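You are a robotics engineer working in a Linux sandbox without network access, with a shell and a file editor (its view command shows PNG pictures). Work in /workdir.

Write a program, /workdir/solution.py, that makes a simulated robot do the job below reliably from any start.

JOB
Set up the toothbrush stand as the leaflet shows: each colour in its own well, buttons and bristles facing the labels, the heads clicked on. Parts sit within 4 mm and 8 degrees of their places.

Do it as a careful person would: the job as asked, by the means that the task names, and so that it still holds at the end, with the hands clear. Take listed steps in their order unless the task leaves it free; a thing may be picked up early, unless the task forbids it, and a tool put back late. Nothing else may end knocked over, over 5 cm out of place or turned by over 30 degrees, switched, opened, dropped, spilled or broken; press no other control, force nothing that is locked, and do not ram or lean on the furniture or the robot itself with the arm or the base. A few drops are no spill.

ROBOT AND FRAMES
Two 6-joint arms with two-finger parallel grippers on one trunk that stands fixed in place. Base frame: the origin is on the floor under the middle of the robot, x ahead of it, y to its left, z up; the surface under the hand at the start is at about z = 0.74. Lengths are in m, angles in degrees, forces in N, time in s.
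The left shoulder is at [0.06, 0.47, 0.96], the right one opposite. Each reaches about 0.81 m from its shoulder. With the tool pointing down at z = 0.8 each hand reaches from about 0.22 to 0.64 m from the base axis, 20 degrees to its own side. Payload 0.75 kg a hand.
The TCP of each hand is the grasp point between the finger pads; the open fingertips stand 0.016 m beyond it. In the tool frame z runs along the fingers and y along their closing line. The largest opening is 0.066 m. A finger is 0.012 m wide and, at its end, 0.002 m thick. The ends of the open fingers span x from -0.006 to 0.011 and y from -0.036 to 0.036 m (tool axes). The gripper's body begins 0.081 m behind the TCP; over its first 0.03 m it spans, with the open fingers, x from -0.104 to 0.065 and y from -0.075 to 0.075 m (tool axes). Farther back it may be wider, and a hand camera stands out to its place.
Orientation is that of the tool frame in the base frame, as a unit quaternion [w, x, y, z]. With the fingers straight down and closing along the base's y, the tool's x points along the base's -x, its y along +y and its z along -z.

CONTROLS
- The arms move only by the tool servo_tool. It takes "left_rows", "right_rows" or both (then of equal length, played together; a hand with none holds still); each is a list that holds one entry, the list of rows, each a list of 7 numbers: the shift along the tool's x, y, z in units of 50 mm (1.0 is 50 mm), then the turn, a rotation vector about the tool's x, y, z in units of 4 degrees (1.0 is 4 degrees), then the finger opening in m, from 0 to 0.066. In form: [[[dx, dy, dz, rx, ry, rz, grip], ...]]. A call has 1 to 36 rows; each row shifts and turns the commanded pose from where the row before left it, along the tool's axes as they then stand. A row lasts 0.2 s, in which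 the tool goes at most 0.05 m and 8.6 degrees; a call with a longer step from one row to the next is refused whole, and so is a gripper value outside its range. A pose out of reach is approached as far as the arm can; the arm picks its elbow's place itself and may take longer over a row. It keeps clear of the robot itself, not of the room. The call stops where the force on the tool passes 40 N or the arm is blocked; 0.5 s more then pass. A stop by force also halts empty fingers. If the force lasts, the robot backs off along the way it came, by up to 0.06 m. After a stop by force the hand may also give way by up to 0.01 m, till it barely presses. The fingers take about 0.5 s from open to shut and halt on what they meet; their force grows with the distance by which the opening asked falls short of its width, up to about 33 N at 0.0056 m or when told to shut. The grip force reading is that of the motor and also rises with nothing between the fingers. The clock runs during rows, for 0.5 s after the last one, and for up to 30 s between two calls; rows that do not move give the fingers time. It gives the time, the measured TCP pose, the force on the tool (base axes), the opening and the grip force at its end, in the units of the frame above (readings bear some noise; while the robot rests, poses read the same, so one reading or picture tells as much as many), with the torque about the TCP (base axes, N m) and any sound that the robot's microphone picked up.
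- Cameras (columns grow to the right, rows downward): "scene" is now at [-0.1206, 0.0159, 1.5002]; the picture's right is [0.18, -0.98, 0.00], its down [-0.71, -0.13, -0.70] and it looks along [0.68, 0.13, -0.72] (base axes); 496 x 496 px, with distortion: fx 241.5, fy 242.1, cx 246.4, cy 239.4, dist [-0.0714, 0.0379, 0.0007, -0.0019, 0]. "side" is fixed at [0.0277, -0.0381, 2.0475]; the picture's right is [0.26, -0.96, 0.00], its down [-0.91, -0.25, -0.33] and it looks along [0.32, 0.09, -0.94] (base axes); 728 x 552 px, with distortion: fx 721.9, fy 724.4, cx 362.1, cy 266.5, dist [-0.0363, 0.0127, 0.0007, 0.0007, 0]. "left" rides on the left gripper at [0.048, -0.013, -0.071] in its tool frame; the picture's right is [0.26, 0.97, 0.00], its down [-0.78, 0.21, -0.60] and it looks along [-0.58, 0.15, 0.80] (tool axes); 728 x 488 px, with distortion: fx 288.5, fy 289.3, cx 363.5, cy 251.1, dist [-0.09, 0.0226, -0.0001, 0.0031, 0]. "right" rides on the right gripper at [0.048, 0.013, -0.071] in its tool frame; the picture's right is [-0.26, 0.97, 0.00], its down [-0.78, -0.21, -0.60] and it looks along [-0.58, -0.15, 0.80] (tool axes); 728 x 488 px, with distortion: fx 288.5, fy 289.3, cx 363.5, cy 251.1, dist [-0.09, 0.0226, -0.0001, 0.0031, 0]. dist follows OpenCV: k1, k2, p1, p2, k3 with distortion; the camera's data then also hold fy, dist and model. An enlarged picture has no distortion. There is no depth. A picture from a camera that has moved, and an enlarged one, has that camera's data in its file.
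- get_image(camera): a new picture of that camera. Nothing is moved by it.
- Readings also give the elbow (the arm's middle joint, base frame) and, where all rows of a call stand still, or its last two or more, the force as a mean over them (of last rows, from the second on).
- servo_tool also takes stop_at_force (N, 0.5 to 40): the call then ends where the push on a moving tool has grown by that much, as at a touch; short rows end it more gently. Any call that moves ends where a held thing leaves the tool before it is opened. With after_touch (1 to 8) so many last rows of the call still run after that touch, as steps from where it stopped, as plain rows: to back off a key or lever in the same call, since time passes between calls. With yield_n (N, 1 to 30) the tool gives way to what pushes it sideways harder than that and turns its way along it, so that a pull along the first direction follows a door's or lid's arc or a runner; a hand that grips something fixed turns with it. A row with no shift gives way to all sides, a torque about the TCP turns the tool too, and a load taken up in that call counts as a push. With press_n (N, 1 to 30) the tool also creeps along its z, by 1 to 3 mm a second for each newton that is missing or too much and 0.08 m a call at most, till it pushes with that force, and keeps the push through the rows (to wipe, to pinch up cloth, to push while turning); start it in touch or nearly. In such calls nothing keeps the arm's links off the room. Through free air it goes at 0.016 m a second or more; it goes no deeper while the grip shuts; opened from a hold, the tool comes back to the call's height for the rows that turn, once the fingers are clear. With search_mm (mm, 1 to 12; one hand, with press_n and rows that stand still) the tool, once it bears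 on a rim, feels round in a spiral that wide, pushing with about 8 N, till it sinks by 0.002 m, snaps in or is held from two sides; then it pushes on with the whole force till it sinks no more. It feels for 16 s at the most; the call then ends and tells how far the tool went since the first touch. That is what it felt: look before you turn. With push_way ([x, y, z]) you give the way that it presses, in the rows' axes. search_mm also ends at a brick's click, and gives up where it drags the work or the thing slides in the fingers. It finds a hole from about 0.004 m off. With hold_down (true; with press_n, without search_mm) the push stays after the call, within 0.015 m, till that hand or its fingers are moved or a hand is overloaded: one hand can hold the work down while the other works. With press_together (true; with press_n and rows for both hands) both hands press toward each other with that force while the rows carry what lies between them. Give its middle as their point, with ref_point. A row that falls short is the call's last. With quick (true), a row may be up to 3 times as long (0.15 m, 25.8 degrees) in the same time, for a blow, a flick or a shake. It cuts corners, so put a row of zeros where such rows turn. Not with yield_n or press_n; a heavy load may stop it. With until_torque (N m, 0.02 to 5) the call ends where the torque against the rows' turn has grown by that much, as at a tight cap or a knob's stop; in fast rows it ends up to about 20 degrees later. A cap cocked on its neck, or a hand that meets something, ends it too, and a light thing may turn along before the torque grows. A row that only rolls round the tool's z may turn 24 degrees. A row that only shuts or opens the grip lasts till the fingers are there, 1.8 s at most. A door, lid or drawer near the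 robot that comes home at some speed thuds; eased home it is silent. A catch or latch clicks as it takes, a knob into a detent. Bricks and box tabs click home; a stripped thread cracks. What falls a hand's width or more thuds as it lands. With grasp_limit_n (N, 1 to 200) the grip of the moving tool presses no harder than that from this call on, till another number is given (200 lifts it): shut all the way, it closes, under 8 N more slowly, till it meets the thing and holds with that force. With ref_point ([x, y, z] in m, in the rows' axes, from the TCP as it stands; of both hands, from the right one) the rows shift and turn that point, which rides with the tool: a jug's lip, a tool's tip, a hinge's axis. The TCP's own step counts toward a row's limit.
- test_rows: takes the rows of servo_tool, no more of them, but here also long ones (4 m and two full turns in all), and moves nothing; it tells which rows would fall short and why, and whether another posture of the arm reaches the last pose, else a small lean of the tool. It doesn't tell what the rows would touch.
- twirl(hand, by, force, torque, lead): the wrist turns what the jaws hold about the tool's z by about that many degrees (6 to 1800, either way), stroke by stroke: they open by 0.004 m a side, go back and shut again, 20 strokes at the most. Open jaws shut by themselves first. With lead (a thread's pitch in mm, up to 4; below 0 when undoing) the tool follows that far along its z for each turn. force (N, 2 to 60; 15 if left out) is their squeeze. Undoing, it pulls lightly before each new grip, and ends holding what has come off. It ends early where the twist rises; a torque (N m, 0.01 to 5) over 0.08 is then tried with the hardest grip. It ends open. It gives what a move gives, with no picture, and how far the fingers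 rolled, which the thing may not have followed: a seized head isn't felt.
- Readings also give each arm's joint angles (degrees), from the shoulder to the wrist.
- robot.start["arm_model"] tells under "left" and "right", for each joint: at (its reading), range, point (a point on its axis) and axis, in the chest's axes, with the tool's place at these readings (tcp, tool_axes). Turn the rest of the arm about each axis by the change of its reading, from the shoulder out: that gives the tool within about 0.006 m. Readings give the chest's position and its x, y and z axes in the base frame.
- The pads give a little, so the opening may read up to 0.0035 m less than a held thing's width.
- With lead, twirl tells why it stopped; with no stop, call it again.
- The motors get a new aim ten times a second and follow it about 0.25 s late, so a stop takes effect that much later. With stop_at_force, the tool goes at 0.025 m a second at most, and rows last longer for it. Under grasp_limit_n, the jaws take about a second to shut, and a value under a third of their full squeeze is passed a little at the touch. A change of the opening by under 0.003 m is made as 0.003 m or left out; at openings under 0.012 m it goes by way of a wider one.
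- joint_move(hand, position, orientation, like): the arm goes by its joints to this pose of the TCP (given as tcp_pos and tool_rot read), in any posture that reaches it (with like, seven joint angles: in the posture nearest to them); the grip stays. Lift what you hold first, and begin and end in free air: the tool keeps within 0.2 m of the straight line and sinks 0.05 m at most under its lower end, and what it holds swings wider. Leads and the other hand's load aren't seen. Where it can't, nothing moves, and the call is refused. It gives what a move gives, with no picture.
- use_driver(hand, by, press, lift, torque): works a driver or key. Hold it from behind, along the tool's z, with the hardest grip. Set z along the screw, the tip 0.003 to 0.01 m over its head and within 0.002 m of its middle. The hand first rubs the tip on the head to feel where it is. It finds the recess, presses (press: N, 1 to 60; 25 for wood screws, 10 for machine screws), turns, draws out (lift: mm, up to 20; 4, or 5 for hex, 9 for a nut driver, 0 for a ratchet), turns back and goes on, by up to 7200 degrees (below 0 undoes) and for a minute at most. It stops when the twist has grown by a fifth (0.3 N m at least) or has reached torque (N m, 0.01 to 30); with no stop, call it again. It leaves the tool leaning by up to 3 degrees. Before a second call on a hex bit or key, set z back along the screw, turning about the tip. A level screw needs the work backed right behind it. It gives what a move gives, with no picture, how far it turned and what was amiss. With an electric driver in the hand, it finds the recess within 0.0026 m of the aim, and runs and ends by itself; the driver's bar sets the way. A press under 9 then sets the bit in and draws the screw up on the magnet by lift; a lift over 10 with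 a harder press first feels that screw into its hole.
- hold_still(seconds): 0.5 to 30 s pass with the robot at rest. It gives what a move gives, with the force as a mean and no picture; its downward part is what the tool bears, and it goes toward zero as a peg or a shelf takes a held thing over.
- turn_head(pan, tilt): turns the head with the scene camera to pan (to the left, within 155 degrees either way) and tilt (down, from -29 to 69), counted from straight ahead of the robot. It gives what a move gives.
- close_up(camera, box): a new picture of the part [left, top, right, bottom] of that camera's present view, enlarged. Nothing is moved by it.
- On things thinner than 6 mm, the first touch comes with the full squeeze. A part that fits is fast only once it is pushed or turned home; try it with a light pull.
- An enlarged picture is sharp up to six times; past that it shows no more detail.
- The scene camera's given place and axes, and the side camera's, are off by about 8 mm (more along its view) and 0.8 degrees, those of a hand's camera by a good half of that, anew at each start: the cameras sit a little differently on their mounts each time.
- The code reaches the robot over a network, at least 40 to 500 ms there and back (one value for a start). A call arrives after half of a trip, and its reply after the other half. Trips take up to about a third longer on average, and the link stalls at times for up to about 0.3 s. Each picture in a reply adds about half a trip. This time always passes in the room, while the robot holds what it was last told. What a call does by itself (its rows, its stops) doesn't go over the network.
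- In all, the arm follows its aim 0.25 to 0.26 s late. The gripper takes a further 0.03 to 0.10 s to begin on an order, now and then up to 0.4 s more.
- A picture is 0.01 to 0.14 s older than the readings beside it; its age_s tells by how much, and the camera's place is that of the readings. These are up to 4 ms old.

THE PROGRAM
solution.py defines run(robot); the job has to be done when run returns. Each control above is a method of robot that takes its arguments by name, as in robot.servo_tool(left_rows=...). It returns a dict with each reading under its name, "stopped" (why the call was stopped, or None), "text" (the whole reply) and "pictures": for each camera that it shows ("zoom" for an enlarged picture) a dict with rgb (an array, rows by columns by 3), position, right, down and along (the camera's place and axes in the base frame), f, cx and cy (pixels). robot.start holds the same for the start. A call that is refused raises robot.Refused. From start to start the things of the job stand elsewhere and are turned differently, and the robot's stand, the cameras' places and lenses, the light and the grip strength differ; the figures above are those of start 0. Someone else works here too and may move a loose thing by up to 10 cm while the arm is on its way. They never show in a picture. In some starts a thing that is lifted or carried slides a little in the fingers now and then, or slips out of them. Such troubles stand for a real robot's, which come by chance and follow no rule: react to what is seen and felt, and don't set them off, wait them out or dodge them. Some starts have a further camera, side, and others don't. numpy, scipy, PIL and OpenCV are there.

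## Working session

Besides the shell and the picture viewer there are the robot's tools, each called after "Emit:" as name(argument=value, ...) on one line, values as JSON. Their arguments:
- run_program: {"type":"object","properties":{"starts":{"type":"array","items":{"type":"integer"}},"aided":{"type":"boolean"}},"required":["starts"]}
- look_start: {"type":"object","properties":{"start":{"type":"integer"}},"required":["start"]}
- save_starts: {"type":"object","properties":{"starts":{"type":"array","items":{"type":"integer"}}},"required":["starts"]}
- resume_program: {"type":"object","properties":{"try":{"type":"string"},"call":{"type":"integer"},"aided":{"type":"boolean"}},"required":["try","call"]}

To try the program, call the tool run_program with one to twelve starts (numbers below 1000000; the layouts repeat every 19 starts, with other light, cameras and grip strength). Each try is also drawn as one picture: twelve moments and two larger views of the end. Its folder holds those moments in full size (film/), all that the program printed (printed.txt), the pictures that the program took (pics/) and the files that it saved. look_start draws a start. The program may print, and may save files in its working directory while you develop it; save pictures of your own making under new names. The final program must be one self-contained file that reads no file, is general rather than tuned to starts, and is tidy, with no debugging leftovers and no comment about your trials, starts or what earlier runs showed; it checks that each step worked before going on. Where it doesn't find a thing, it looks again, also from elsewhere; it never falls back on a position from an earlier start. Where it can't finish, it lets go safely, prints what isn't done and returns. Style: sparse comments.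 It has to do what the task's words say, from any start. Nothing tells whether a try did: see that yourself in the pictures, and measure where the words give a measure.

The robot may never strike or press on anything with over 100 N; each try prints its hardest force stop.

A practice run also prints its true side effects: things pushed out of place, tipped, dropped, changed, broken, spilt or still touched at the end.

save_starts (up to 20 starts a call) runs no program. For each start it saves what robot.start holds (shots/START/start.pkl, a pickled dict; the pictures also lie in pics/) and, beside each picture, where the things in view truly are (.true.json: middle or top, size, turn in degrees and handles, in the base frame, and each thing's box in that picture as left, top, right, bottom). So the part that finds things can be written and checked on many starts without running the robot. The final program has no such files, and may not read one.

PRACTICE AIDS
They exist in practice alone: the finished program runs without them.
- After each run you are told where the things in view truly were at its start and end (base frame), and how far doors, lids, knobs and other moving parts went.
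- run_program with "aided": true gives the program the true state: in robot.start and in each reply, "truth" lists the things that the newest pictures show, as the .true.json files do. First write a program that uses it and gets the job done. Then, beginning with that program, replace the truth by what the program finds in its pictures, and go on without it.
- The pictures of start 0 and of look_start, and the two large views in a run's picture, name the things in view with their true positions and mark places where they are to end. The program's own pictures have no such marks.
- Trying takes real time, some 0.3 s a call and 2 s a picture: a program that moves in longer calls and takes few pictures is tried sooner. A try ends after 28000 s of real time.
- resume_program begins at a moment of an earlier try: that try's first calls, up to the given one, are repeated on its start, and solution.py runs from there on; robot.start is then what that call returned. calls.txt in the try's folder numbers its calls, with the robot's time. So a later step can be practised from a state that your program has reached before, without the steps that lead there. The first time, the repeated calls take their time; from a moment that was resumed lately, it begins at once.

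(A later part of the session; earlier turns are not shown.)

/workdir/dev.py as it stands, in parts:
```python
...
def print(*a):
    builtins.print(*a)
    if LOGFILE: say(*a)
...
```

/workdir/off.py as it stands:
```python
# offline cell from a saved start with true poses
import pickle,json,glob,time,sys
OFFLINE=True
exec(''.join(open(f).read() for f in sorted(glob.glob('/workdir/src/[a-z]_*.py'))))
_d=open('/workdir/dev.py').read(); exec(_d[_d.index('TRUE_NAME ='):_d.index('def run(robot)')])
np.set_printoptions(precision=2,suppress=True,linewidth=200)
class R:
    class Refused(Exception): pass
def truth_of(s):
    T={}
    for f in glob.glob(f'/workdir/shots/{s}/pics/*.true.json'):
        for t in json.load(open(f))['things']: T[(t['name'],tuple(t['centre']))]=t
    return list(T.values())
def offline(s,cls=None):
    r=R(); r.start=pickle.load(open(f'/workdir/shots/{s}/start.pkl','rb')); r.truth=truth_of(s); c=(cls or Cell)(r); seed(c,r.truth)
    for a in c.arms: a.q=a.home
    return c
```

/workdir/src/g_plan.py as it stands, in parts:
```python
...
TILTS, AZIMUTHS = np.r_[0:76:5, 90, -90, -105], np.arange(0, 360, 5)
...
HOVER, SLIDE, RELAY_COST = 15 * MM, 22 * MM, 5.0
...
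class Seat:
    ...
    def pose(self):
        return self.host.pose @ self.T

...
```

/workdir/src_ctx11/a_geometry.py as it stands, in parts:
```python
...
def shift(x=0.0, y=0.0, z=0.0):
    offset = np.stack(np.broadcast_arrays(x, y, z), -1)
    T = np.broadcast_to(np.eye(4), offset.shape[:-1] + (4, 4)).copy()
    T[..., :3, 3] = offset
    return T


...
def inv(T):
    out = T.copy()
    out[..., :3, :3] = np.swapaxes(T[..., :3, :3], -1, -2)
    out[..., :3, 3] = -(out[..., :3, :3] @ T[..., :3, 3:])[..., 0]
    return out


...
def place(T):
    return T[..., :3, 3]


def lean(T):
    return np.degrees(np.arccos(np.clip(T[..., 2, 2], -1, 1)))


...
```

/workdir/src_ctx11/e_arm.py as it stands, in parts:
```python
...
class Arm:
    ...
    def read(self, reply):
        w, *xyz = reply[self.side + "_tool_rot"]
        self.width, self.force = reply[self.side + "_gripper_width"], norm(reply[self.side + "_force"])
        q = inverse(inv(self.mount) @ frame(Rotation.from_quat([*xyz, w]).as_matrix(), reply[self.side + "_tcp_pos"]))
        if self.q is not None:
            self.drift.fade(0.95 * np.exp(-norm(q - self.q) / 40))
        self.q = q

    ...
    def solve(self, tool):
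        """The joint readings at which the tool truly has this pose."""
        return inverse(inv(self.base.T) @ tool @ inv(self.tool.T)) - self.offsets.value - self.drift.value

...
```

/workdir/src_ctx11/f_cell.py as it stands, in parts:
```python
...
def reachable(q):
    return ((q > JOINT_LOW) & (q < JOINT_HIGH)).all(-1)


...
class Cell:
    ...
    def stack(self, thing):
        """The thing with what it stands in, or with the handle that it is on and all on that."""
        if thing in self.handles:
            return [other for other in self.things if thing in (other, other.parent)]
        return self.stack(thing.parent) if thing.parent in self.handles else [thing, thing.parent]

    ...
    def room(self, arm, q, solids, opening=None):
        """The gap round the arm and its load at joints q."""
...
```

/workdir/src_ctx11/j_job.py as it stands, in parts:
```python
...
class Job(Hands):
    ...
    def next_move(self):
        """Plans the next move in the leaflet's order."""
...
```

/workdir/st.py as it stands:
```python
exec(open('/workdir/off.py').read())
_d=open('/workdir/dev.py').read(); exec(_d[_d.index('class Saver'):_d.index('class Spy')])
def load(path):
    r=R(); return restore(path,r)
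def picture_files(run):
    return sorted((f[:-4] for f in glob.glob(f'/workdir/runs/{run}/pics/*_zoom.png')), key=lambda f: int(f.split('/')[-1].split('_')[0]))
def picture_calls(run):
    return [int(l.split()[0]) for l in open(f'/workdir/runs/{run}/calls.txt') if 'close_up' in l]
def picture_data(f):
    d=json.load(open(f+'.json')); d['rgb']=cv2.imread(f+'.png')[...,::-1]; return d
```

```bash
cd /workdir && cat src/h_search.py
```

```text
# ---------------------------------------------------------------- finding things

WORKTOP = (0.15, 0.85), (-0.5, 0.76)
STRIPS = (-0.5, -0.06), (-0.06, 0.34), (0.34, 0.76)
IN_SEAT = spread([1.5, 1.5, 7], [2, 2, 10])
SEATED = spread([0.9, 0.9, 0.4], [0.6, 0.6, 6])
PEG_LIFT = 25 * MM
# For each kind: the step of the search (mm), the yaws to try, its paint, and points (mm) that show that paint.
SEARCH = {
    "leaflet": (12, range(-125, -54, 4), "light", [(x, -96 + 0.53 * z, z) for x in (-200, 200) for z in (9, 130, 250)]),
    "stand": (5, range(0, 360, 6), "light", [(x, y, 26) for x in (-104, -52, 0, 52, 104) for y in (-8, 28)]),
    "block": (4, range(0, 180, 6), "wood", [(x, y, 10) for x in (-62, -22, 22, 62) for y in (-14, 14)]),
    "handle": (2.5, [0], None, [(0, 0, z) for z in (45, 55, 65, 75, 85)]),
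    "timer": (2.5, [0], "orange", [(0, 0, z) for z in (6, 12, 76, 82)]),
    "ring": (2, [0], None, [(x, y, 8) for x in (-6.5, 6.5) for y in (-6.5, 6.5)]),
    "head": (2, range(0, 360, 45), "light", [(0, 0, z) for z in (6, 14, 22, 30)]),
    "hood": (2.5, [0], "clear", [(0, 0, z) for z in (15, 30, 45, 60, 75)]),
}


def table_grid(step):
    x, y = np.meshgrid(*(np.arange(*span, step) for span in WORKTOP))
    return np.c_[x.ravel(), y.ravel(), np.full(x.size, TABLE)]


GRID = table_grid(0.02)


def around(points, pad, height):
    """Corners of the space over the table round these points."""
    low, high = np.min(points, 0)[:2] - pad, np.max(points, 0)[:2] + pad
    return np.array(list(itertools.product(*zip(low, high), (TABLE, TABLE + height))))


def on_table(pose, mm, degrees):
    """Covariance of a thing that can slide, turn and roll on the table."""
    up = np.outer(pose[2, :3], pose[2, :3])
    cov = spread(0.1, 0.05) if pose[2, 2] > 0.9 else spread(0.5, 1)
    cov[:3, :3] += (mm * MM) ** 2 * (np.eye(3) - up)
    cov[3:, 3:] += np.radians(degrees) ** 2 * (up + np.outer(Z, Z)) / 2
    return cov


def bearings(thing):
    """The ways a thing may stand on the table, and those it may lie in if it has fallen."""
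    ways = list(turn(2, np.array(SEARCH[thing.kind][1], float)))
    if thing.fallen and thing.kind in RADIUS:
        for roll in (0, 90, 180, 270) if thing.kind == "head" else (0,):
            ways += thing.laid(np.arange(0, 360, min(0.8 / thing.height, 20)), roll)
    return ways


def unlike(directions):
    """Dislike of views from these directions."""
    return lambda ways: 4 * np.max([np.zeros(len(ways)), *(ways @ way for way in directions)], 0) ** 6


def way_to(camera, thing):
    return unit(place(camera.pose) - apply(thing.pose, Z * thing.height / 2))


class Search(Cell):
    def __init__(self, robot):
        super().__init__(robot)
        self.doubt, self.refuted, self.labels = {}, [], np.zeros((3, 3))
        for thing in self.things:
            self.wonder(thing)

    def wonder(self, thing):
        """Starts a search: for each place on the table, how likely the thing is there."""
        reach = np.min([norm((GRID - place(arm.mount))[:, :2]) for arm in self.arms], 0)
        self.doubt[thing] = np.where((reach < 0.75) & (GRID[:, 0] < 0.72), 0.1, 0.02)
        if thing.strayed:
            self.doubt[thing] += 3 * np.exp(-(norm((GRID - place(thing.pose))[:, :2]) / 0.13) ** 2)

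    def lose(self, thing):
        self.refuted.append((thing.kind, place(thing.pose)))
        thing.fallen |= thing.parent not in (self.table, self.block)
        thing.put(self.table, thing.pose, 0)
        thing.found, thing.faced, thing.strayed = False, thing.kind != "handle", True
        self.wonder(thing)
        for part in self.parts:
            if part.parent is thing and thing is not self.stand:
                self.lose(part)

    def unexplained(self, picture, but=()):
        """The pixels that show neither an arm nor a known thing."""
        mask, view = np.zeros(picture.size[::-1], np.uint8), inv(picture.camera.pose)
        mask[3:-3, 3:-3] = 1
        out = spokes(np.radians(np.arange(15, 360, 30)))
        for T, size in self.solids(but)[1:]:
            section = np.sign(out) * size[:3] + out * (size[3] + 2 * MM)
            points = apply(view @ T, np.vstack([section + way * Z * (size[2] + 2 * MM) for way in (-1, 1)]))
            if points[:, 2].min() > 0.02:
                cv2.fillConvexPoly(mask, cv2.convexHull(picture.pixels(points).astype(np.int32)), 0)
        balls = self.screens(picture.camera)[1]
        for centre, radius in zip(apply(view, balls[:, :3]), balls[:, 3]):
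            if centre[2] > max(0.3 * norm(centre), radius):
                size = int(picture.f * radius / centre[2]) + 4
                cv2.circle(mask, picture.pixels(centre).astype(int).tolist(), size, 0, -1)
        return mask > 0

    def vacant(self, grid):
        """Which places on the table are neither taken nor behind the leaflet."""
        x, y, _ = apply(inv(self.leaflet.pose), grid).T
        behind = self.leaflet.known & (abs(x) < 0.21) & (y > -0.1)
        return ~behind & (distance(grid + 4 * MM * Z, self.solids(), 0.02) > 4 * MM)

    def scan(self, picture, thing):
        """Poses on the table at which the picture looks like the thing, as (score, pose)."""
        step, _, paint, marks = SEARCH[thing.kind]
        view, grid = inv(picture.camera.pose), table_grid(step * MM)
        grid = grid[picture.holds(picture.pixels(apply(view, grid)))]
        grid = grid[self.vacant(grid)]
        for kind, position in self.refuted:
            if kind == thing.kind and picture.camera is self.camera:
                grid = grid[norm(grid - position) > 15 * MM]
        if not len(grid):
            return []
        free = self.unexplained(picture, [self.leaflet] * (thing.kind in ("handle", "timer")))
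        table = np.median(picture.at(picture.image, apply(view, grid[::7])), 0)
        painted = (picture.image - table) @ PAINT[paint or thing.colour] / table.mean()
        painted = free & (painted > (0.028 if paint == "clear" else 0.15))
        found, seen = [], apply(view, grid)
        for bearing in bearings(thing):
            offsets = apply(bearing, np.array(marks) * MM) @ view[:3, :3].T
            likely = grid[picture.at(painted, seen[:, None] + offsets).mean(1) > 0.45]
            patches = np.round(likely[:, :2] / 0.07) @ [1, 100]
            for patch in np.unique(patches):
                places = likely[patches == patch]
                centre = places.mean(0)
                T = view @ shift(*centre) @ bearing
                rows = thing.outline(place(inv(T)))
                rows = rows[RANDOM.permutation(len(rows))[:70]]
                points = apply(T, rows[:, :3]) + ((places - centre) @ view[:3, :3].T)[:, None]
                blur = 0.6 * step * MM * picture.f / norm(place(T))
                shown = picture.evidence(picture.pixels(points), picture.normals(T, rows)[1], rows, blur)
                counted = picture.at(free, points)
                scores = (shown * counted).sum(1) / np.maximum(counted.sum(1), 0.65 * len(rows))
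                found.append((scores.max(), shift(*places[scores.argmax()]) @ bearing))
        return found

    def find(self, thing, pictures):
        """Notes the thing where one of these pictures shows it on the table."""
        guesses = [(score, pose, picture) for picture in pictures
                   for score, pose in self.scan(picture, thing) if score > 0.42]
        before, best, step = thing.pose, (0, None, None), SEARCH[thing.kind][0]
        for score, pose, picture in sorted(guesses, key=lambda guess: -guess[0])[:6]:
            thing.put(self.table, pose, 0)
            cov = on_table(pose, 0.7 * step, 5) + spread(0.5, 0.7)
            ray = unit(apply(inv(pose), place(picture.camera.pose)))
            cov[:3, :3] += np.outer(ray, ray) * (12 * MM) ** 2
            thing.found = True
            fit = Fit(picture, self.viewer(picture, thing), inv(picture.camera.pose) @ pose, cov)
            thing.found = False
            if fit.quality > 0.65 and fit.count > 16:
                best = max(best, (fit.quality + 0.5 * score, pose, fit), key=lambda option: option[0])
        _, pose, fit = best
        if fit is None:
            thing.put(self.table, before, 0)
        else:
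            thing.rest(self.table, pose, on_table(pose, 40, 15), on_table(pose, 6, 12))
            fit.tell(self.belief, self.belief.relate(fit.picture.camera, thing)[1])

    def find_heads(self, camera):
        """Notes the heads that stand on the block's pegs."""
        picture = self.photo(camera, around(self.block.corners(), 0.01, 0.085))
        for peg in shift(np.array(PEGS) * MM, 0, BLOCK_TOP * MM):
            missing = [head for head in self.heads if not head.found]
            taken = any(head.parent is self.block and norm(place(head.T - peg)) < 0.02 for head in self.heads)
            if taken or not missing:
                continue
            head, before = missing[0], missing[0].pose
            head.rest(self.block, peg, 0, IN_SEAT, PEG_LIFT)
            angle = self.front(picture, head)[0]
            square = abs(wrap(2 * angle)) < 40
            angle = 180 * round(angle / 180) if square else angle
            head.put(self.block, peg @ turn(2, angle), spread([0.5, 0.5, 0.2], [0.3, 0.3, 1 if square else 6]))
            if not self.measure(picture, head):
                head.put(self.table, before, 0)
                head.found = False

    def front(self, picture, part):
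        """The turn that brings a handle's button or a head's bristles to where the picture shows them,
        by how much that beats the other turns, and by how much it beats none."""
        start, faced, scores, angles = part.T, part.faced, [], np.arange(0, 360, 6)
        part.faced = True
        for angle in angles:
            part.T = start @ turn(2, angle)
            T = inv(picture.camera.pose) @ part.pose
            rows = self.viewer(picture, part)(T)
            uv, normal, _ = picture.normals(T, rows)
            scores.append((picture.evidence(uv, normal, rows, 0.8 * MM * picture.f / norm(place(T))) - 0.3).sum())
        part.T, part.faced = start, faced
        return wrap(angles[np.argmax(scores)]), max(scores) - np.median(scores), max(scores) - scores[0]

    def turn_about(self, part, angle):
        A, slot, P = adjoint(turn(2, -angle)), part.slot, self.belief.P
        part.T = part.T @ turn(2, angle)
        P[slot] = A @ P[slot]
        P[:, slot] = P[:, slot] @ A.T
        part.slack = A @ part.slack @ A.T
        part.loosen(spread(0, 5 * Z))

    def view_button(self, handle, side, tried=()):
        """Brings a hand's camera before this side of a handle."""
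        points = apply(handle.pose, np.array([(x, 0, z) for x in (-10, 10) for z in (85, 110, 140)]) * MM)
        stale = unlike(tried)
        return self.peer(self.free_arms(), points, lambda ways: stale(ways) + 7 * (1 - ways @ side), but=[handle])

    def inspect(self, handle):
        """Measures a handle in its well from the side of its button."""
        self.withdraw()
        picture = self.photo(self.view_button(handle, -handle.pose[:3, 1]), handle.corners())
        seen = self.measure(picture, handle)
        angle, gain, lead = self.front(picture, handle)
        if seen and gain > 6 and lead > (2.5 if abs(angle) < 20 else 7):
            self.turn_about(handle, angle)
            self.measure(picture, handle)
        return seen

    def face(self, handle):
        """Finds a handle's button, looking from one side after the other."""
        side, tried = -X, []
        for attempt in range(6):
            camera = self.view_button(handle, side, tried)
            picture = self.photo(camera, handle.corners())
            if not self.measure(picture, handle):
                raise Lost(handle)
            angle, gain, _ = self.front(picture, handle)
            if gain > 6:
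                self.turn_about(handle, angle)
                handle.faced = bool(gain > 10 or attempt > 0)
                if handle.faced and self.measure(picture, handle):
                    return
                handle.faced, side = False, -handle.pose[:3, 1]
            else:
                tried.append(way_to(camera, handle))
                side = -0.3 * np.mean(tried, 0) * [1, 1, 0]
        raise Setback(f"the {handle.name} does not show its button")

    def comb(self, pictures):
        """Searches these pictures for whatever is missing."""
        for thing in self.things:
            if thing is self.heads[0] and self.block.found and not all(head.found for head in self.heads):
                self.find_heads(pictures[0].camera)
            if not thing.found and (thing.kind != "head" or thing.strayed or thing.fallen):
                self.find(thing, pictures)
        for picture in pictures:
            points = apply(inv(picture.camera.pose), GRID + 5 * MM * Z)
            seen = picture.holds(picture.pixels(points)) & picture.at(self.unexplained(picture), points)
            seen &= in_sight(place(picture.camera.pose), GRID + 5 * MM * Z, [TRUNK], np.empty((0, 4)))
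            for doubt in self.doubt.values():
                doubt[seen] *= 0.3 if picture.camera is self.camera else 0.1

    def seek(self, things, looks=8):
        """Looks for the missing ones of these things: from the head, then with the hands where they may be hidden."""
        if all(thing.found for thing in things):
            return
        self.comb([self.photo(self.camera, around([(0.19, y0), (0.76, y1)], 0, 0.19)) for y0, y1 in STRIPS])
        near, tried = norm(GRID[:, None, :2] - GRID[:, :2]) < 0.09, []
        for _ in range(looks):
            missing = [thing for thing in things if not thing.found]
            if not missing:
                break
            doubt = self.doubt[missing[0]] * self.vacant(GRID)
            patch = near[(near @ doubt ** 2).argmax()]
            places = GRID[patch & (doubt >= 0.5 * doubt[patch].max())] + 5 * MM * Z
            camera = self.peer(self.free_arms(), places, unlike(tried[-1:]), near=0.28, floor=CRUISE)
            tried.append(unit(place(camera.pose) - places.mean(0)))
            self.comb([self.photo(camera, around(places, 0.05, missing[0].height))])
            self.doubt[missing[0]][patch] *= 0.5
        self.withdraw()

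    def absent(self, picture, thing):
        fits = (self.fit(picture, thing, thing.slack * share)[0] for share in (0.03, 0.3))
        return all(len(fit.rows) >= 20 and fit.quality < 0.5 for fit in fits)

    def loose_things(self):
        return [thing for thing in self.things[1:] if thing.found and thing.loose]

    def patrol(self, things):
        """Checks from the head that these things are still there, and by hand where they may hide each other."""
        self.withdraw()
        picture = self.photo(self.camera, np.vstack([thing.corners() for thing in things]))
        for thing in things:
            if thing.known and self.absent(picture, thing):
                if self.absent(self.photo(self.camera, thing.corners()), thing):
                    if thing.loose or self.verify(thing) is False:
                        self.lose(thing)

    def verify(self, part):
        """Measures a part from close by."""
        camera = self.peer(self.free_arms(), part.corners(), lambda ways: 4 * part.loose * (1 - ways[:, 2]),
                           but=[part], floor=CRUISE)
        seen = self.look(camera, [part])[0]
        self.withdraw()
        return seen

    def read_labels(self, picture):
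        marks = [[(x + dx, y, LABEL_Z) for dx in range(-18, 19, 3) for y in (-32, -27, -22)] for x in WELLS[:3]]
        points = apply(inv(picture.camera.pose) @ self.stand.pose, np.array(marks) * MM)
        self.labels += picture.at(picture.image, points).mean(1) @ np.array([PAINT[c] for c in COLOURS]).T

    def calibrate(self, arm):
        """Learns how an arm and its camera truly stand, from its fingers and from views of the stand."""
        tried, good, fingers = [], 0, 0
        while (good < 3 or not fingers) and len(tried) < 7:
            arm.opening = 0.04 + 0.012 * (len(tried) % 2)
            camera = self.peer([arm], self.stand.corners(), unlike(tried), near=0.42 - 0.05 * good,
                               floor=CRUISE + (0.02 if good else 0.05))
            tried.append(way_to(camera, self.stand))
            fingers += fingers < 2 and self.calibrate_fingers(arm)
            picture = self.photo(camera, around(self.stand.corners(), 0.005 if good else 0.04, 0.03))
            if self.measure(picture, self.stand):
                good += 1
                self.read_labels(picture)
                picture = self.photo(camera, around(self.stand.corners(), 0.2, 0.1))
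                for thing in self.loose_things()[1:]:
                    if self.measure(picture, thing) is False:
                        self.lose(thing)
                self.comb([picture])
        self.withdraw()
        if not good:
            raise Lost(self.stand)
        arm.calibrated = True
```

Emit:
run_program(starts=[111,115], aided=true)

```text
start 111: the program ran to its end; ended at 956 s after 419 calls; force stops 0; side effects: none; picture: runs/033_start111/film.png
truly, at the start (base frame, m): toothbrush stand middle [0.489, -0.099, 0.753], turned 122.0 degrees; pink brush handle middle [0.553, 0.226, 0.831], turned -105.0 degrees; pink ring middle [0.421, 0.373, 0.744], turned 133.0 degrees; brush hood middle [0.465, 0.14, 0.785], turned -87.0 degrees; blue brush handle middle [0.511, 0.341, 0.831], turned -133.0 degrees; blue ring middle [0.363, 0.336, 0.744], turned 97.0 degrees; brush hood middle [0.527, 0.13, 0.785], turned 87.0 degrees; green brush handle middle [0.382, 0.19, 0.831], turned -48.0 degrees; green ring middle [0.347, 0.49, 0.744], turned 172.0 degrees; brush hood middle [0.33, -0.18, 0.785], turned 18.0 degrees; sand timer middle [0.451, 0.199, 0.781], turned -47.0 degrees; brush head middle [0.262, -0.016, 0.786], turned -82.0 degrees; brush head middle [0.269, -0.06, 0.786], turned -82.0 degrees; brush head middle [0.275, -0.105, 0.786], turned -82.0 degrees; peg block middle [0.27, -0.06, 0.75], turned -82.0 degrees; toothbrush stand leaflet middle [0.707, 0.084, 0.873], turned -91.0 degrees
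truly, at the end (base frame, m): toothbrush stand middle [0.489, -0.099, 0.753], turned 122.0 degrees; pink brush handle middle [0.527, -0.167, 0.837], turned 121.0 degrees; pink ring middle [0.421, 0.373, 0.744], turned 133.0 degrees; brush hood middle [0.469, 0.134, 0.785], turned -90.0 degrees; blue brush handle middle [0.511, 0.341, 0.831], turned -133.0 degrees; blue ring middle [0.363, 0.336, 0.744], turned 97.0 degrees; brush hood middle [0.527, 0.13, 0.785], turned 87.0 degrees; green brush handle middle [0.391, 0.126, 0.754], turned 110.0 degrees; green ring middle [0.347, 0.49, 0.744], turned 172.0 degrees; brush hood middle [0.33, -0.18, 0.785], turned 18.0 degrees; sand timer middle [0.444, -0.035, 0.791], turned -59.0 degrees; brush head middle [0.262, -0.016, 0.786], turned -82.0 degrees; brush head middle [0.269, -0.06, 0.786], turned -82.0 degrees; brush head middle [0.275, -0.105, 0.786], turned -82.0 degrees
  DROP timer high call 73
Setback: the timer is not where it was
  LOSE timer call 77 pic 23
  STOP 343 stopped in row 8 (right hand): the held thing left the tool; the commanded pose is now the measured one
Setback: the green handle is not where it was
  LOSE green handle call 344 pic 69
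  STOP 363 stopped in row 6 (left hand): the held thing left the tool; the commanded pose is now the measured one
Setback: the green handle is not where it was
  LOSE green handle call 364 pic 75
Setback: no way for the left arm
Setback: no way for the left arm
Setback: no way for the left arm
Setback: no way for the left arm
Setback: no way for the left arm
Setback: no way for the left arm
Setback: no way for the left arm
Setback: no way for the left arm
Setback: no way for the left arm
Setback: no way for the left arm
Setback: no way for the left arm
Setback: no way for the left arm
Setback: no way for the left arm
Setback: there is no way to move the green handle
Setback: there is no way to move the green handle
Setback: there is no way to move the green handle
Setback: there is no way to move the green handle
Setback: there is no way to move the green handle
Setback: there is no way to move the green handle
Setback: there is no way to move the green handle
Setback: there is no way to move the green handle
Setback: there is no way to move the green handle
Not done: blue handle on the stand, green handle on the stand, pink ring on the pink handle, blue ring on the blue handle, green ring on the green handle, head on the pink handle, head on the blue handle, head on the green handle, hood on the pink handle, hood on the blue handle, hood on the green handle
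real 863 cpu 307 calls 414 pics 103 sim 956

start 115: the program ran to its end; ended at 1464 s after 922 calls; force stops 0; side effects: none; picture: runs/033_start115/film.png
truly, at the start (base frame, m): toothbrush stand middle [0.424, 0.095, 0.753], turned -94.0 degrees; pink brush handle middle [0.475, 0.341, 0.831], turned -94.0 degrees; pink ring middle [0.426, 0.372, 0.744], turned -40.0 degrees; brush hood middle [0.574, -0.213, 0.785], turned -47.0 degrees; blue brush handle middle [0.531, 0.306, 0.831], turned -98.0 degrees; blue ring middle [0.513, 0.174, 0.744], turned 17.0 degrees; brush hood middle [0.255, -0.1, 0.785], turned 2.0 degrees; green brush handle middle [0.619, 0.202, 0.831], turned -84.0 degrees; green ring middle [0.395, 0.476, 0.744], turned 94.0 degrees; brush hood middle [0.543, -0.032, 0.785], turned -81.0 degrees; sand timer middle [0.342, 0.136, 0.781], turned -153.0 degrees; brush head middle [0.363, -0.088, 0.786], turned -76.0 degrees; brush head middle [0.374, -0.132, 0.786], turned -76.0 degrees; brush head middle [0.385, -0.175, 0.786], turned -76.0 degrees; peg block middle [0.375, -0.132, 0.75], turned -76.0 degrees
truly, at the end (base frame, m): toothbrush stand middle [0.424, 0.095, 0.753], turned -94.0 degrees; pink brush handle middle [0.433, 0.172, 0.837], turned -93.0 degrees; pink ring middle [0.433, 0.172, 0.9], turned 73.0 degrees; brush hood middle [0.431, 0.121, 0.941], turned -64.0 degrees; blue brush handle middle [0.43, 0.121, 0.837], turned -94.0 degrees; blue ring middle [0.43, 0.121, 0.9], turned 77.0 degrees; brush hood middle [0.427, 0.068, 0.941], turned 13.0 degrees; green brush handle middle [0.426, 0.068, 0.837], turned -94.0 degrees; green ring middle [0.426, 0.068, 0.9], turned 170.0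 degrees; brush hood middle [0.433, 0.172, 0.941], turned 169.0 degrees; sand timer middle [0.422, 0.017, 0.791], turned -35.0 degrees; brush head middle [0.429, 0.121, 0.941], turned -94.0 degrees; brush head middle [0.432, 0.172, 0.941], turned -93.0 degrees; brush head middle [0.425, 0.069, 0.941], turned -94.0 degrees
  DROP timer high call 72
Setback: the timer is not where it was
  LOSE timer call 76 pic 23
  DROP head lift call 507
Done.
real 1148 cpu 161 calls 922 pics 171 sim 1464
```

```bash
cd /workdir; sed -n '/TAKE pink handle/,$p' runs/033_start111/log.txt | cut -c1-200 | head -170
```

```text
TAKE pink handle left tilt 15 cost 5.0 call 143 t 265 RELAY  
    m 38 left hood: q0.78 s3 n104 d0.1 true[ 2.5 -5.6 -0.1  0. ]
    m 38 left hood: q0.85 s2 n104 d0.1 true[ 2.4 -6.1 -0.  -0. ]
    m 38 left pink handle: q0.95 s5 n176 d0.7 true[ 4.4 -6.3  0.1 -0.3]
    m 39 left pink handle: q0.94 s3 n176 d0.2 true[ 4.2 -6.5  0.1 -0.3]
    front 39 pink handle [ 0. 14.  0.]
    width 0.0268
    m 40 left pink handle: q0.97 s1 n166 d0.7 true[ 0.5 -5.   0.2 -0.2]
  REFUSED 166 joint_move it found no way there; nothing moved
    m 41 left pink handle: q0.98 s0 n166 d0.1 true[ 1.5 -4.4  0.  -0.3]
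    m 42 right pink handle: q0.95 s8 n142 d0.8 true[ 1.4 -4.7  0.7 -0.3]
    m 41 left pink handle: q0.98 s1 n166 d0.1 true[ 1.4 -4.6  0.8 -0.3]
       line [ 0.3 -2.8  9.1 -0.3  0.1 -0.1]
  REFUSED 172 joint_move it found no way there; nothing moved
  REFUSED 173 joint_move it found no way there; nothing moved
  REFUSED 174 joint_move it found no way there; nothing moved
       creep [ 2.6 -0.5  1.2  0.1 -0.6 -0.3]
       settle [ 1.8 -0.3  3.2 -0.  -0.3  0.1]
  REFUSED 180 joint_move it found no way there; nothing moved
       creep [-0.6 -0.1  3.3  0.   0.1  0.2]
       line [-1.8  0.2  2.2  0.1  0.4  0.2]
    m 43 left pink handle: q0.99 s1 n166 d0.0 true[ 1.1 -5.   0.8 -0.7]
    m 44 left pink handle: q0.96 s1 n176 d0.3 true[ 0.8 -5.1  0.  -1.2]
    m 45 left pink handle: q0.91 s1 n146 d0.1 true[ 1.  -5.1  0.  -1.2]
    front 45 pink handle [ 0.  13.3  0. ]
  PUT pink handle [-1.5  0.3  0.  -0.  -0.  -0.2] askew 18.1  true[ 1.  -5.1  0.  -1.2] 
TAKE pink handle right tilt 20 cost 0.0 call 202 t 376   
    m 47 right stand: q0.96 s1 n70 d0.1 true[-0.2 -6.1 -0.  -0.3]
    m 47 right green handle: q1.00 s1 n82 d0.1 true[ 2.4 -4.8  0.1 48. ]
    m 47 right hood: q0.76 s0 n106 d0.0 true[ 2.2 -5.9 -0.1  0. ]
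    m 47 right pink handle: q0.95 s4 n150 d0.1 true[ 1.  -5.   0.  -1.2]
    m 48 right pink handle: q0.97 s0 n150 d0.0 true[ 1.  -5.   0.  -1.2]
    front 48 pink handle [102.    6.1   6.1]
    width 0.0268
    m 49 right pink handle: q0.93 s1 n140 d1.1 true[-2.2 -8.4  0.5 -1.1]
    m 50 right stand: q0.98 s1 n94 d0.2 true[-0.7 -6.3 -0.  -0.3]
    m 50 right pink handle: q0.96 s0 n141 d0.1 true[-2.1 -6.7  0.5 -0.4]
    m 51 left stand: q0.99 s3 n81 d0.1 true[-0.7 -6.3 -0.  -0.3]
    m 51 left pink handle: q0.95 s3 n117 d0.4 true[-2.  -6.5  0.8 -0.3]
    m 50 right pink handle: q0.96 s0 n142 d0.1 true[-2.  -6.5  0.8 -0.3]
       line [ 0.2  2.2 30.2  0.5  0.1 -0. ]
       creep [-0.2 -0.2 22.6 -0.2  0.1 -0.1]
       settle [-0.2 -0.2 22.6 -0.2  0.1 -0.1]
       creep [-0.  -2.7 18.5 -0.4  0.1 -0. ]
       line [ 0.1 -2.  33.7 -0.1  0.1  0.3]
    m 52 right stand: q1.00 s1 n83 d0.1 true[-0.4 -6.1 -0.  -0.3]
    m 52 right pink handle: q0.95 s0 n142 d1.0 true[-1.7 -7.6  0.7  0. ]
    m 53 left stand: q1.00 s1 n81 d0.2 true[-0.5 -6.  -0.  -0.3]
    m 53 left pink handle: q0.96 s7 n118 d0.6 true[-1.7 -7.2  1.1  0. ]
    m 52 right pink handle: q0.95 s1 n142 d0.1 true[-1.7 -7.3  1.1  0. ]
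       line [-0.6  0.6 29.4  0.2  0.3  0.2]
       creep [-0.3 -0.9 23.4  0.   0.  -0.2]
       settle [-0.1 -0.4 22.7  0.1 -0.  -0.1]
       creep [-0.3 -1.5 17.6 -0.2 -0.1 -0.3]
       line [-0.9 -1.3  0.6 -0.1 -0.  -0.4]
    m 54 right pink handle: q0.90 s2 n122 d0.2 true[-0.7 -6.4  0.5  0.4]
    m 55 right stand: q0.85 s1 n98 d0.1 true[-0.7 -5.8 -0.  -0.5]
    m 55 right pink handle: q0.92 s2 n130 d0.4 true[-1.2 -6.5  0.4  0.4]
    m 56 left pink handle: q0.92 s2 n137 d0.3 true[-1.  -6.7  0.4  1.6]
    front 56 pink handle [0.  7.2 0. ]
  PUT pink handle [-0.1 -0.2  0.3 -0.2 -0.1  0.9] askew 1.1  true[-1.  -6.7  0.4  1.6] 
    m 58 right green handle: q0.95 s2 n122 d0.2 true[ 2.3 -4.6  0.1 48. ]
    front 58 green handle [-48.   14.4  14.7]
    m 58 right green handle: q0.96 s1 n148 d0.0 true[ 2.3 -4.5  0.1 -0.9]
TAKE green handle left tilt 20 cost 5.0 call 272 t 503 RELAY  
    m 59 left hood: q0.72 s1 n80 d0.0 true[ 2.1 -5.7 -0.1  0. ]
    m 59 left green handle: q0.90 s7 n148 d0.1 true[ 2.4 -4.7  0.1 -0.9]
    m 60 left green handle: q0.88 s2 n150 LOOSE1 d0.0 true[ 2.4 -4.6  0.1 -0.9]
    front 60 green handle [-6.  7.  7.]
    width 0.0268
    m 61 left green handle: q0.88 s2 n153 d0.1 true[ 2.2 -4.1 -0.2 -2.7]
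    m 62 left green handle: q0.90 s1 n154 LOOSE1 d0.1 true[ 1.  -3.8 -0.6 -3.4]
    m 63 right green handle: q0.98 s2 n130 d0.5 true[ 0.8 -4.  -0.2 -3.4]
    m 62 left green handle: q0.90 s1 n154 d0.1 true[ 0.9 -4.  -0.2 -3.7]
       line [ 0.3 -1.  10.2 -0.2 -0.2 -0.2]
       creep [-0.1  0.4  3.3  0.2  0.2  0.3]
       settle [-0.1  0.4  3.3  0.2  0.2  0.3]
       creep [ 1.4 -1.1 -0.1 -0.  -0.2  0.3]
       line [ 1.  -1.2 -0.1 -0.1 -0.1  0. ]
    m 64 left green handle: q0.90 s0 n154 d0.0 true[ 1.7 -3.8 -0.1 -3.1]
    m 65 left green handle: q0.86 s1 n163 d0.5 true[ 1.6 -3.3  0.  -4.1]
    m 66 left green handle: q0.97 s23 n154 LOOSE1 d0.1 true[ 1.6 -3.4  0.  -1.2]
    front 66 green handle [ 0. 14.  0.]
  PUT green handle [ 0.6 -0.4  0.  -0.   0.   1.8] askew 40.2  true[ 1.6 -3.4  0.  -1.2] 
TAKE green handle right tilt 20 cost 0.0 call 327 t 610   
    m 68 right green handle: q0.96 s2 n150 d0.1 true[ 1.6 -3.3 -0.  -1.2]
    m 69 right green handle: q0.97 s1 n150 d0.1 true[ 1.6 -3.2 -0.  -1.2]
    front 69 green handle [108.   2.   2.]
    width 0.0268
  STOP 343 stopped in row 8 (right hand): the held thing left the tool; the commanded pose is now the measured one
Setback: the green handle is not where it was
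  LOSE green handle call 344 pic 69
    f 71 scene green handle: q0.98 n148 at [298.6  93.  754. ] lean 90 true[-83.4 -37.   20.   88.1] 6s
TAKE green handle left tilt -105 cost 0.3 call 350 t 647 RELAY LYING TURN
    m 74 left block: q0.92 s2 n39 d0.1 true[ -0.8  -4.5  -0.  179.8]
    m 74 left green handle: q0.98 s1 n154 d0.3 true[-83.1 -36.9  20.   89.1]
    m 75 left green handle: q0.96 s2 n154 d0.1 true[-83.2 -36.9  20.   88.9]
    front 75 green handle [-168.     1.3    1.3]
  STOP 363 stopped in row 6 (left hand): the held thing left the tool; the commanded pose is now the measured one
Setback: the green handle is not where it was
  LOSE green handle call 364 pic 75
    f 77 scene green handle: q0.99 n148 at [302.   91.9 754. ] lean 90 true[-84.  -35.1  20.   88.4] 5s
TAKE green handle left tilt -105 cost 0.3 call 371 t 692 RELAY LYING TURN
    m 80 left block: q0.87 s1 n45 LOOSE1 d0.0 true[ -0.8  -4.5  -0.  179.8]
    m 80 left green handle: q0.96 s2 n154 d0.6 true[-83.4 -34.9  19.9  89. ]
    m 81 left green handle: q0.95 s3 n154 d0.1 true[-83.5 -35.   19.8  88.8]
    front 81 green handle [-174.     1.7    1.7]
    width 0.0268
Setback: no way for the left arm
Setback: no way for the left arm
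Setback: no way for the left arm
Setback: no way for the left arm
Setback: no way for the left arm
Setback: no way for the left arm
       line [-35.   21.    3.7  70.8   0.5   0.5]
Setback: no way for the left arm
Setback: no way for the left arm
Setback: no way for the left arm
Setback: no way for the left arm
Setback: no way for the left arm
Setback: no way for the left arm
       line [-46.3 -22.7  -0.3  70.9   0.8  -1.1]
Setback: no way for the left arm
Setback: there is no way to move the green handle
Setback: there is no way to move the green handle
Setback: there is no way to move the green handle
Setback: there is no way to move the green handle
Setback: there is no way to move the green handle
Setback: there is no way to move the green handle
Setback: there is no way to move the green handle
Setback: there is no way to move the green handle
Setback: there is no way to move the green handle
Not done: blue handle on the stand, green handle on the stand, pink ring on the pink handle, blue ring on the blue handle, green ring on the green handle, head on the pink handle, head on the blue han
real 863 cpu 307 calls 414 pics 103 sim 956
```

View /workdir/runs/033_start111/film.png

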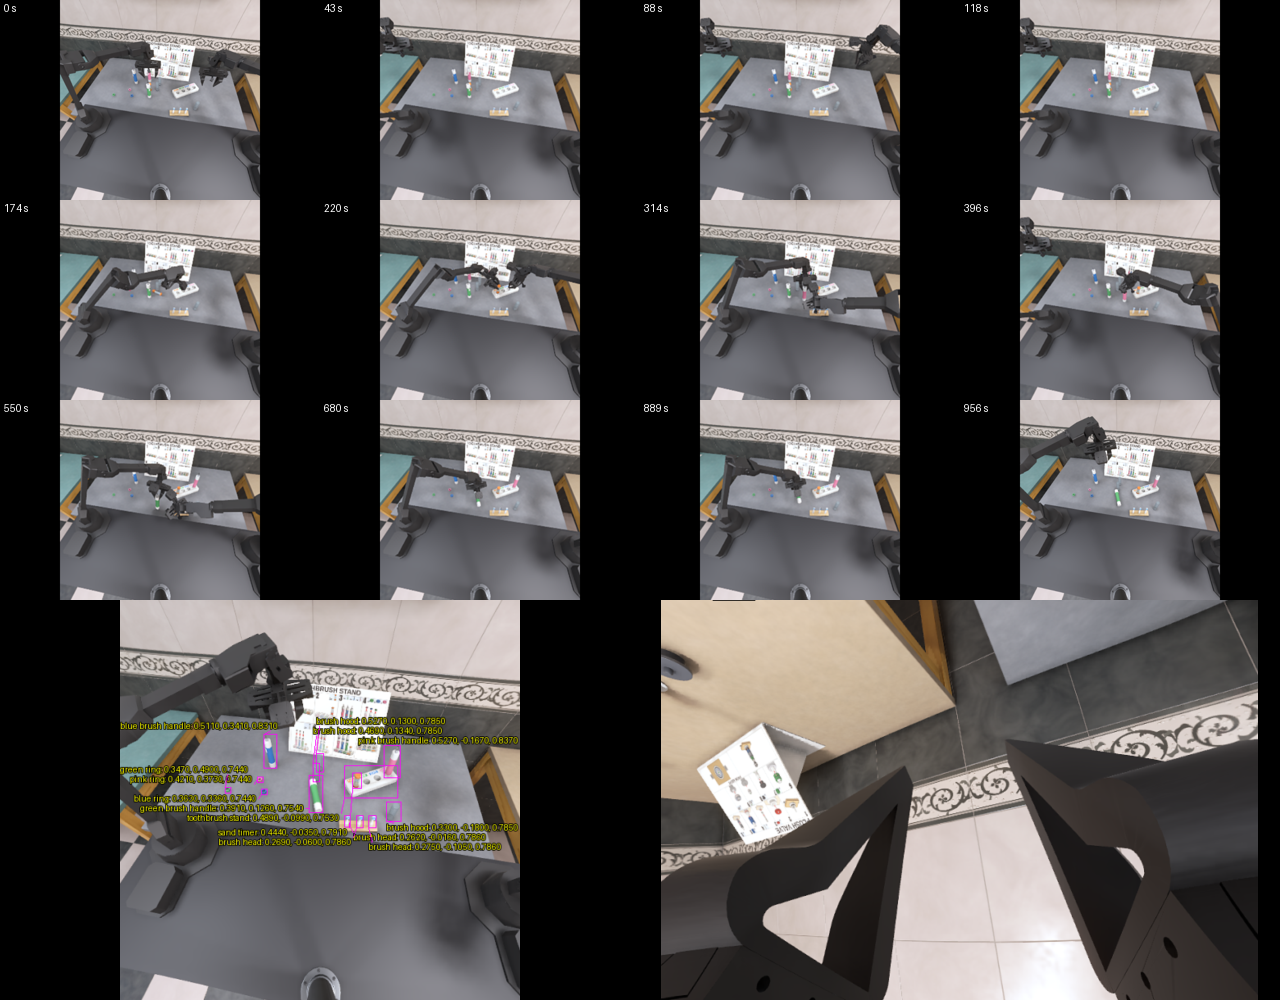

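```bash
cd /workdir && ls runs/033_start111/*.pkl; sed -n '325,419p' runs/033_start111/calls.txt | cut -c1-150 | awk 'NR%1==0' | head -100; cat dev.py | sed -n '1,400p' | grep -n "state" 
```

```text
runs/033_start111/state0059.pkl
runs/033_start111/state0077.pkl
runs/033_start111/state0132.pkl
runs/033_start111/state0198.pkl
runs/033_start111/state0263.pkl
runs/033_start111/state0323.pkl
runs/033_start111/state0344.pkl
runs/033_start111/state0364.pkl
runs/033_start111/state0384.pkl
runs/033_start111/state0385.pkl
runs/033_start111/state0386.pkl
runs/033_start111/state0387.pkl
runs/033_start111/state0388.pkl
runs/033_start111/state0389.pkl
runs/033_start111/state0391.pkl
runs/033_start111/state0392.pkl
runs/033_start111/state0393.pkl
runs/033_start111/state0394.pkl
runs/033_start111/state0395.pkl
runs/033_start111/state0396.pkl
runs/033_start111/state0398.pkl
runs/033_start111/state0399.pkl
runs/033_start111/state0400.pkl
runs/033_start111/state0401.pkl
runs/033_start111/state0402.pkl
runs/033_start111/state0403.pkl
runs/033_start111/state0404.pkl
runs/033_start111/state0405.pkl
runs/033_start111/state0406.pkl
runs/033_start111/trace.pkl
325 608.8 s servo_tool
326 609.6 s joint_move
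327 609.7 s close_up
328 617.4 s servo_tool
329 618.2 s joint_move
330 619.3 s hold_still
331 619.4 s close_up
332 622.1 s servo_tool
333 623.0 s joint_move
334 624.1 s hold_still
335 624.2 s close_up
336 625.9 s servo_tool
337 628.5 s servo_tool
338 629.5 s servo_tool
339 630.5 s servo_tool
340 631.5 s servo_tool
341 632.9 s servo_tool
342 634.7 s servo_tool
343 637.7 s servo_tool
344 639.1 s servo_tool
345 645.7 s servo_tool
346 646.6 s joint_move
347 646.7 s close_up
348 647.1 s close_up
349 647.2 s close_up
350 647.4 s close_up
351 664.1 s servo_tool
352 666.3 s servo_tool
353 667.1 s joint_move
354 668.2 s hold_still
355 668.3 s close_up
356 671.1 s servo_tool
357 671.9 s joint_move
358 673.0 s hold_still
359 673.1 s close_up
360 674.8 s servo_tool
361 676.8 s servo_tool
362 678.2 s servo_tool
363 680.3 s servo_tool
364 681.9 s servo_tool
365 690.1 s servo_tool
366 691.5 s servo_tool
367 692.4 s joint_move
368 692.5 s close_up
369 692.9 s close_up
370 693.0 s close_up
371 693.2 s close_up
372 709.5 s servo_tool
373 711.9 s servo_tool
374 712.7 s joint_move
375 713.9 s hold_still
376 714.0 s close_up
377 716.8 s servo_tool
378 717.6 s joint_move
379 718.7 s hold_still
380 718.8 s close_up
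381 720.6 s servo_tool
382 722.7 s servo_tool
383 724.1 s servo_tool
384 725.9 s servo_tool
385 731.0 s close_up
386 742.8 s close_up
387 754.9 s close_up
388 767.5 s close_up
389 775.7 s close_up
390 785.9 s close_up
391 797.2 s servo_tool
392 797.3 s close_up
393 807.1 s close_up
394 817.7 s close_up
395 827.1 s close_up
396 839.7 s close_up
397 851.7 s close_up
398 864.1 s servo_tool
399 864.2 s close_up
400 870.1 s close_up
401 876.4 s close_up
402 882.3 s close_up
403 888.7 s close_up
404 894.5 s close_up
405 900.5 s close_up
406 906.5 s close_up
407 913.0 s close_up
408 928.2 s servo_tool
409 929.6 s servo_tool
410 931.6 s servo_tool
411 937.5 s servo_tool
412 945.0 s servo_tool
413 954.1 s servo_tool
414 956.3 s servo_tool
114:        with open(f'state{robot.n:04d}.pkl', 'wb') as f: Saver(f).dump((cell, robot.truth, robot.n))
```

```bash
cd /workdir && cat > tc3.py <<'E'
exec(open('st.py').read())
c=load('runs/033_start111/state0384.pkl')
arm=c.arms[0]; part=arm.part
print(part.name, part.pose.round(3), lean(part.pose), arm.hold, TILTS[arm.hold[0]], arm.q.round())
print(c.errand[1].pose.round(3), c.errand[2:])
for t in c.things: print(t.name, t.known, place(t.pose).round(3))
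m=c.next_move()
print(m.cost, m.seat.pose.round(3), m.bearing, m.seat.entry)
goal=shift(z=m.seat.entry+HOVER)@m.seat.goal(m.bearing)@inv(part.T)
q=arm.solve(goal); print(q.round(), reachable(q), goal.round(3))
solids=c.solids(c.stack(part))
print(c.room(arm,np.array([arm.q,q]),solids))
print((goal@part.T).round(3))
E
python3 tc3.py
```

```text
green handle [[-0.01 -0.33  0.95  0.3 ]
 [-0.01  0.95  0.33  0.09]
 [-1.   -0.   -0.01  0.78]
 [ 0.    0.    0.    1.  ]] 90.43355728452906 (np.int64(18), np.int64(35)) -105 [-48.  36.  94.  20.  42. 103.]
[[-0.52 -0.85 -0.    0.47]
 [ 0.85 -0.52  0.   -0.09]
 [-0.    0.    1.    0.75]
 [ 0.    0.    0.    1.  ]] (True, ())
leaflet True [0.72 0.08 0.74]
stand True [ 0.49 -0.1   0.74]
block True [ 0.27 -0.06  0.74]
pink handle True [ 0.53 -0.17  0.75]
blue handle True [0.52 0.34 0.74]
green handle True [0.3  0.09 0.78]
timer True [ 0.44 -0.04  0.75]
head True [ 0.28 -0.11  0.75]
head True [ 0.27 -0.07  0.75]
head True [ 0.26 -0.02  0.75]
pink ring True [0.43 0.37 0.74]
blue ring True [0.37 0.33 0.74]
green ring True [0.35 0.49 0.74]
hood True [ 0.33 -0.18  0.74]
hood True [0.47 0.13 0.74]
hood True [0.53 0.12 0.74]
0.46560709304535164 [[-0.    1.   -0.    0.28]
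 [-0.   -0.   -1.    0.39]
 [-1.   -0.    0.    0.75]
 [ 0.    0.    0.    1.  ]] -179.99999999999855 0.0
[-32.  17. 134. -30.  31. -91.] True [[ 0.02 -1.   -0.09  0.29]
 [-0.97  0.   -0.26  0.27]
 [ 0.26  0.09 -0.96  0.78]
 [ 0.    0.    0.    1.  ]]
[-0.01  0.01]
[[-0.    1.    0.    0.28]
 [-0.   -0.   -1.    0.39]
 [-1.   -0.   -0.    0.77]
 [ 0.    0.    0.    1.  ]]
```

```bash
cd /workdir && sed -n '60,175p' dev.py
```

```text
        r = inner(self, *a, **k); cell = self.cell; seat = getattr(cell, 'aiming', None)
        if seat is not None and self.part is not None:
            d = dev6(inv(seat[0].goal(seat[1])) @ self.part.pose)
            say('      ', name, d.round(1), *([a[2], np.array(cell.robot.last[self.side + '_force']), a[3]] if name == 'push' else []))
        return r
    setattr(cls, name, f)
for _n in ('line', 'settle', 'push', 'creep'): traced(Arm, _n)
TRACE = []
_lead = Arm.lead
def dev_lead(self, q):
    self.want = q; return _lead(self, q)
Arm.lead = dev_lead
_drive = Arm.drive
def dev_drive(self, control, **k):
    import sys; q0 = self.q
    try: return _drive(self, control, **k)
    finally:
        f = sys._getframe(1); names = []
        while f and len(names) < 5: names.append(f.f_code.co_name); f = f.f_back
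        r = self.cell.robot
        TRACE.append(dict(n=r.n, t=r.time, side=self.side, control=control, by=names, q0=q0, q=self.q, aim=self.aim, want=getattr(self, 'want', None), way=self.way.copy(), learnt=self.learnt.copy(), force=r.last.get(self.side + '_force'), width=self.width, part=self.part and self.part.name))
Arm.drive = dev_drive
_insert = Hands.insert
def dev_insert(self, arm, seat, T):
    self.aiming = seat, T; return _insert(self, arm, seat, T)
Hands.insert = dev_insert
_take = Hands.take
def dev_take(self, move):
    self.aiming = None; say(f'TAKE {move.part.name} {move.arm.side} tilt {TILTS[move.grip[0]]} cost {move.cost:.1f} call {self.robot.n} t {self.robot.time:.0f}', 'RELAY' * (move.seat.host is self.table), 'LYING' * bool(move.part.lying), 'TURN' * bool(lean(move.seat.pose) > 45)); _take(self, move); say('    width', move.arm.width)
Hands.take = dev_take
_put = Hands.put
def dev_put(self, move):
    _put(self, move); part = move.part; self.aiming = None
    say('  PUT', part.name, dev6(inv(move.seat.goal(move.bearing)) @ part.pose), f'askew {wrap(yaw(part.pose) - yaw(self.stand.pose)):.1f}' * (part.kind in FACING), err(self, part), 'click' * (part.kind == 'head' and self.clicked))
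Hands.put = dev_put
_advance = Job.advance
def dev_advance(self):
    checkpoint(self); _advance(self)
Job.advance = dev_advance
class Saver(pickle.Pickler):
    def reducer_override(self, obj):
        if type(obj).__name__ in globals() and type(obj) is globals()[type(obj).__name__] and not isinstance(obj, Rotation):
            return getattr, (Maker, type(obj).__name__), obj.__dict__
        return NotImplemented
    def persistent_id(self, obj): return 'maker' if obj is Maker else None
class _Maker:
    def __getattr__(self, name): return object.__new__(globals()[name])
Maker = _Maker()
class Loader(pickle.Unpickler):
    def persistent_load(self, pid): return Maker
def checkpoint(cell):
    if not LOGFILE: return
    robot, cell.robot, cell.aiming = cell.robot, None, None
    try:
        with open(f'state{robot.n:04d}.pkl', 'wb') as f: Saver(f).dump((cell, robot.truth, robot.n))
    except Exception as e: print('checkpoint failed', e)
    finally: cell.robot = robot
def restore(path, robot):
    cell, truth, n = Loader(open(path, 'rb')).load(); cell.robot = robot; robot.n = n; robot.truth = truth; cell.rise = lambda: None; return cell
class Spy:
    def __init__(s, robot): s._r = robot; s.start = robot.start; s.Refused = robot.Refused; s.n = s.photos = 0; s.truth = robot.start.get('truth', []); s.time = 0
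    def __getattr__(s, name):
        def f(**kw):
            if time.time() - T_BEGIN > 5400: raise SystemExit('watchdog')
            try: r = getattr(s._r, name)(**kw)
            except s.Refused as e: say('  REFUSED', s.n, name, str(e)[:200]); raise
            s.n += 1; s.photos += name == 'close_up'; s.last = r; s.time = r.get('time_s', s.time)
            if r.get('truth'): s.truth = r['truth']
            if r.get('stopped'): print('  STOP', s.n, r['stopped'][:150])
            odd = [l for l in r['text'].split('\n') if not l.startswith(('left', 'right', 'chest', 'head', 'time_s', 'stopped', 'stops so far'))]
            if odd and (name != 'close_up' or 'heard' in r['text']): say('  TEXT', s.n, [l[:160] for l in odd])
            return r
        return f
_photo = Cell.photo
def dev_photo(self, camera, points):
    p = _photo(self, camera, points); p.file = self.robot.photos - 1; return p
Cell.photo = dev_photo
TRUE_NAME = dict(stand='toothbrush stand', leaflet='toothbrush stand leaflet', block='peg block', timer='sand timer', head='brush head', hood='brush hood', handle='%s brush handle', ring='%s ring')
def true_poses(truth, thing):
    name = TRUE_NAME[thing.kind] % thing.colour if thing.colour else TRUE_NAME[thing.kind]
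    return [shift(*t['centre'][:2], t['foot_top_z'][0]) @ turn(2, t['yaw']) @ shift(y=.001 * (thing.kind == 'head')) for t in truth if t['name'] == name]
def true_error(cell, thing):
    c = true_poses(cell.robot.truth, thing)
    if not c: return None
    T = min(c, key=lambda T: norm(T[:3, 3] - thing.pose[:3, 3]))
    return np.r_[(thing.pose[:3, 3] - T[:3, 3]) * 1e3, wrap(yaw(thing.pose) - yaw(T)) * (thing.kind in ('stand', 'block', 'head', 'handle'))].round(1)
def seed(cell, truth):
    for thing in cell.things:
        c = true_poses(truth, thing); k = [t for t in cell.things if t.name == thing.name].index(thing)
        if k < len(c):
            thing.rest(cell.table, c[k], spread(np.array([3, 3, .2]), np.array([.05, .05, 1.5])), on_table(c[k], 6, 12)); thing.faced = True
        else: print('not in truth', thing.name)
def sd(cell, a, b):
    T, H = cell.belief.relate(a, b); s = np.sqrt(np.diag(H @ cell.belief.P @ H.T)); return np.r_[s[:3] * 1e3, np.degrees(s[3:])]
def run(robot):
    cell = restore(RESUME, Spy(robot)) if 'RESUME' in globals() else Job(Spy(robot)); t0 = time.time()
    try:
        if 'experiment' in globals(): experiment(cell)
        else: cell.work(); cell.finish()
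    except (Exception, SystemExit): print(traceback.format_exc()[-1500:])
    finally: pickle.dump(TRACE, open('trace.pkl', 'wb')); print('real', round(time.time() - t0), 'cpu', round(time.process_time()), 'calls', cell.robot.n, 'pics', cell.robot.photos, 'sim', round(cell.robot.time))
```

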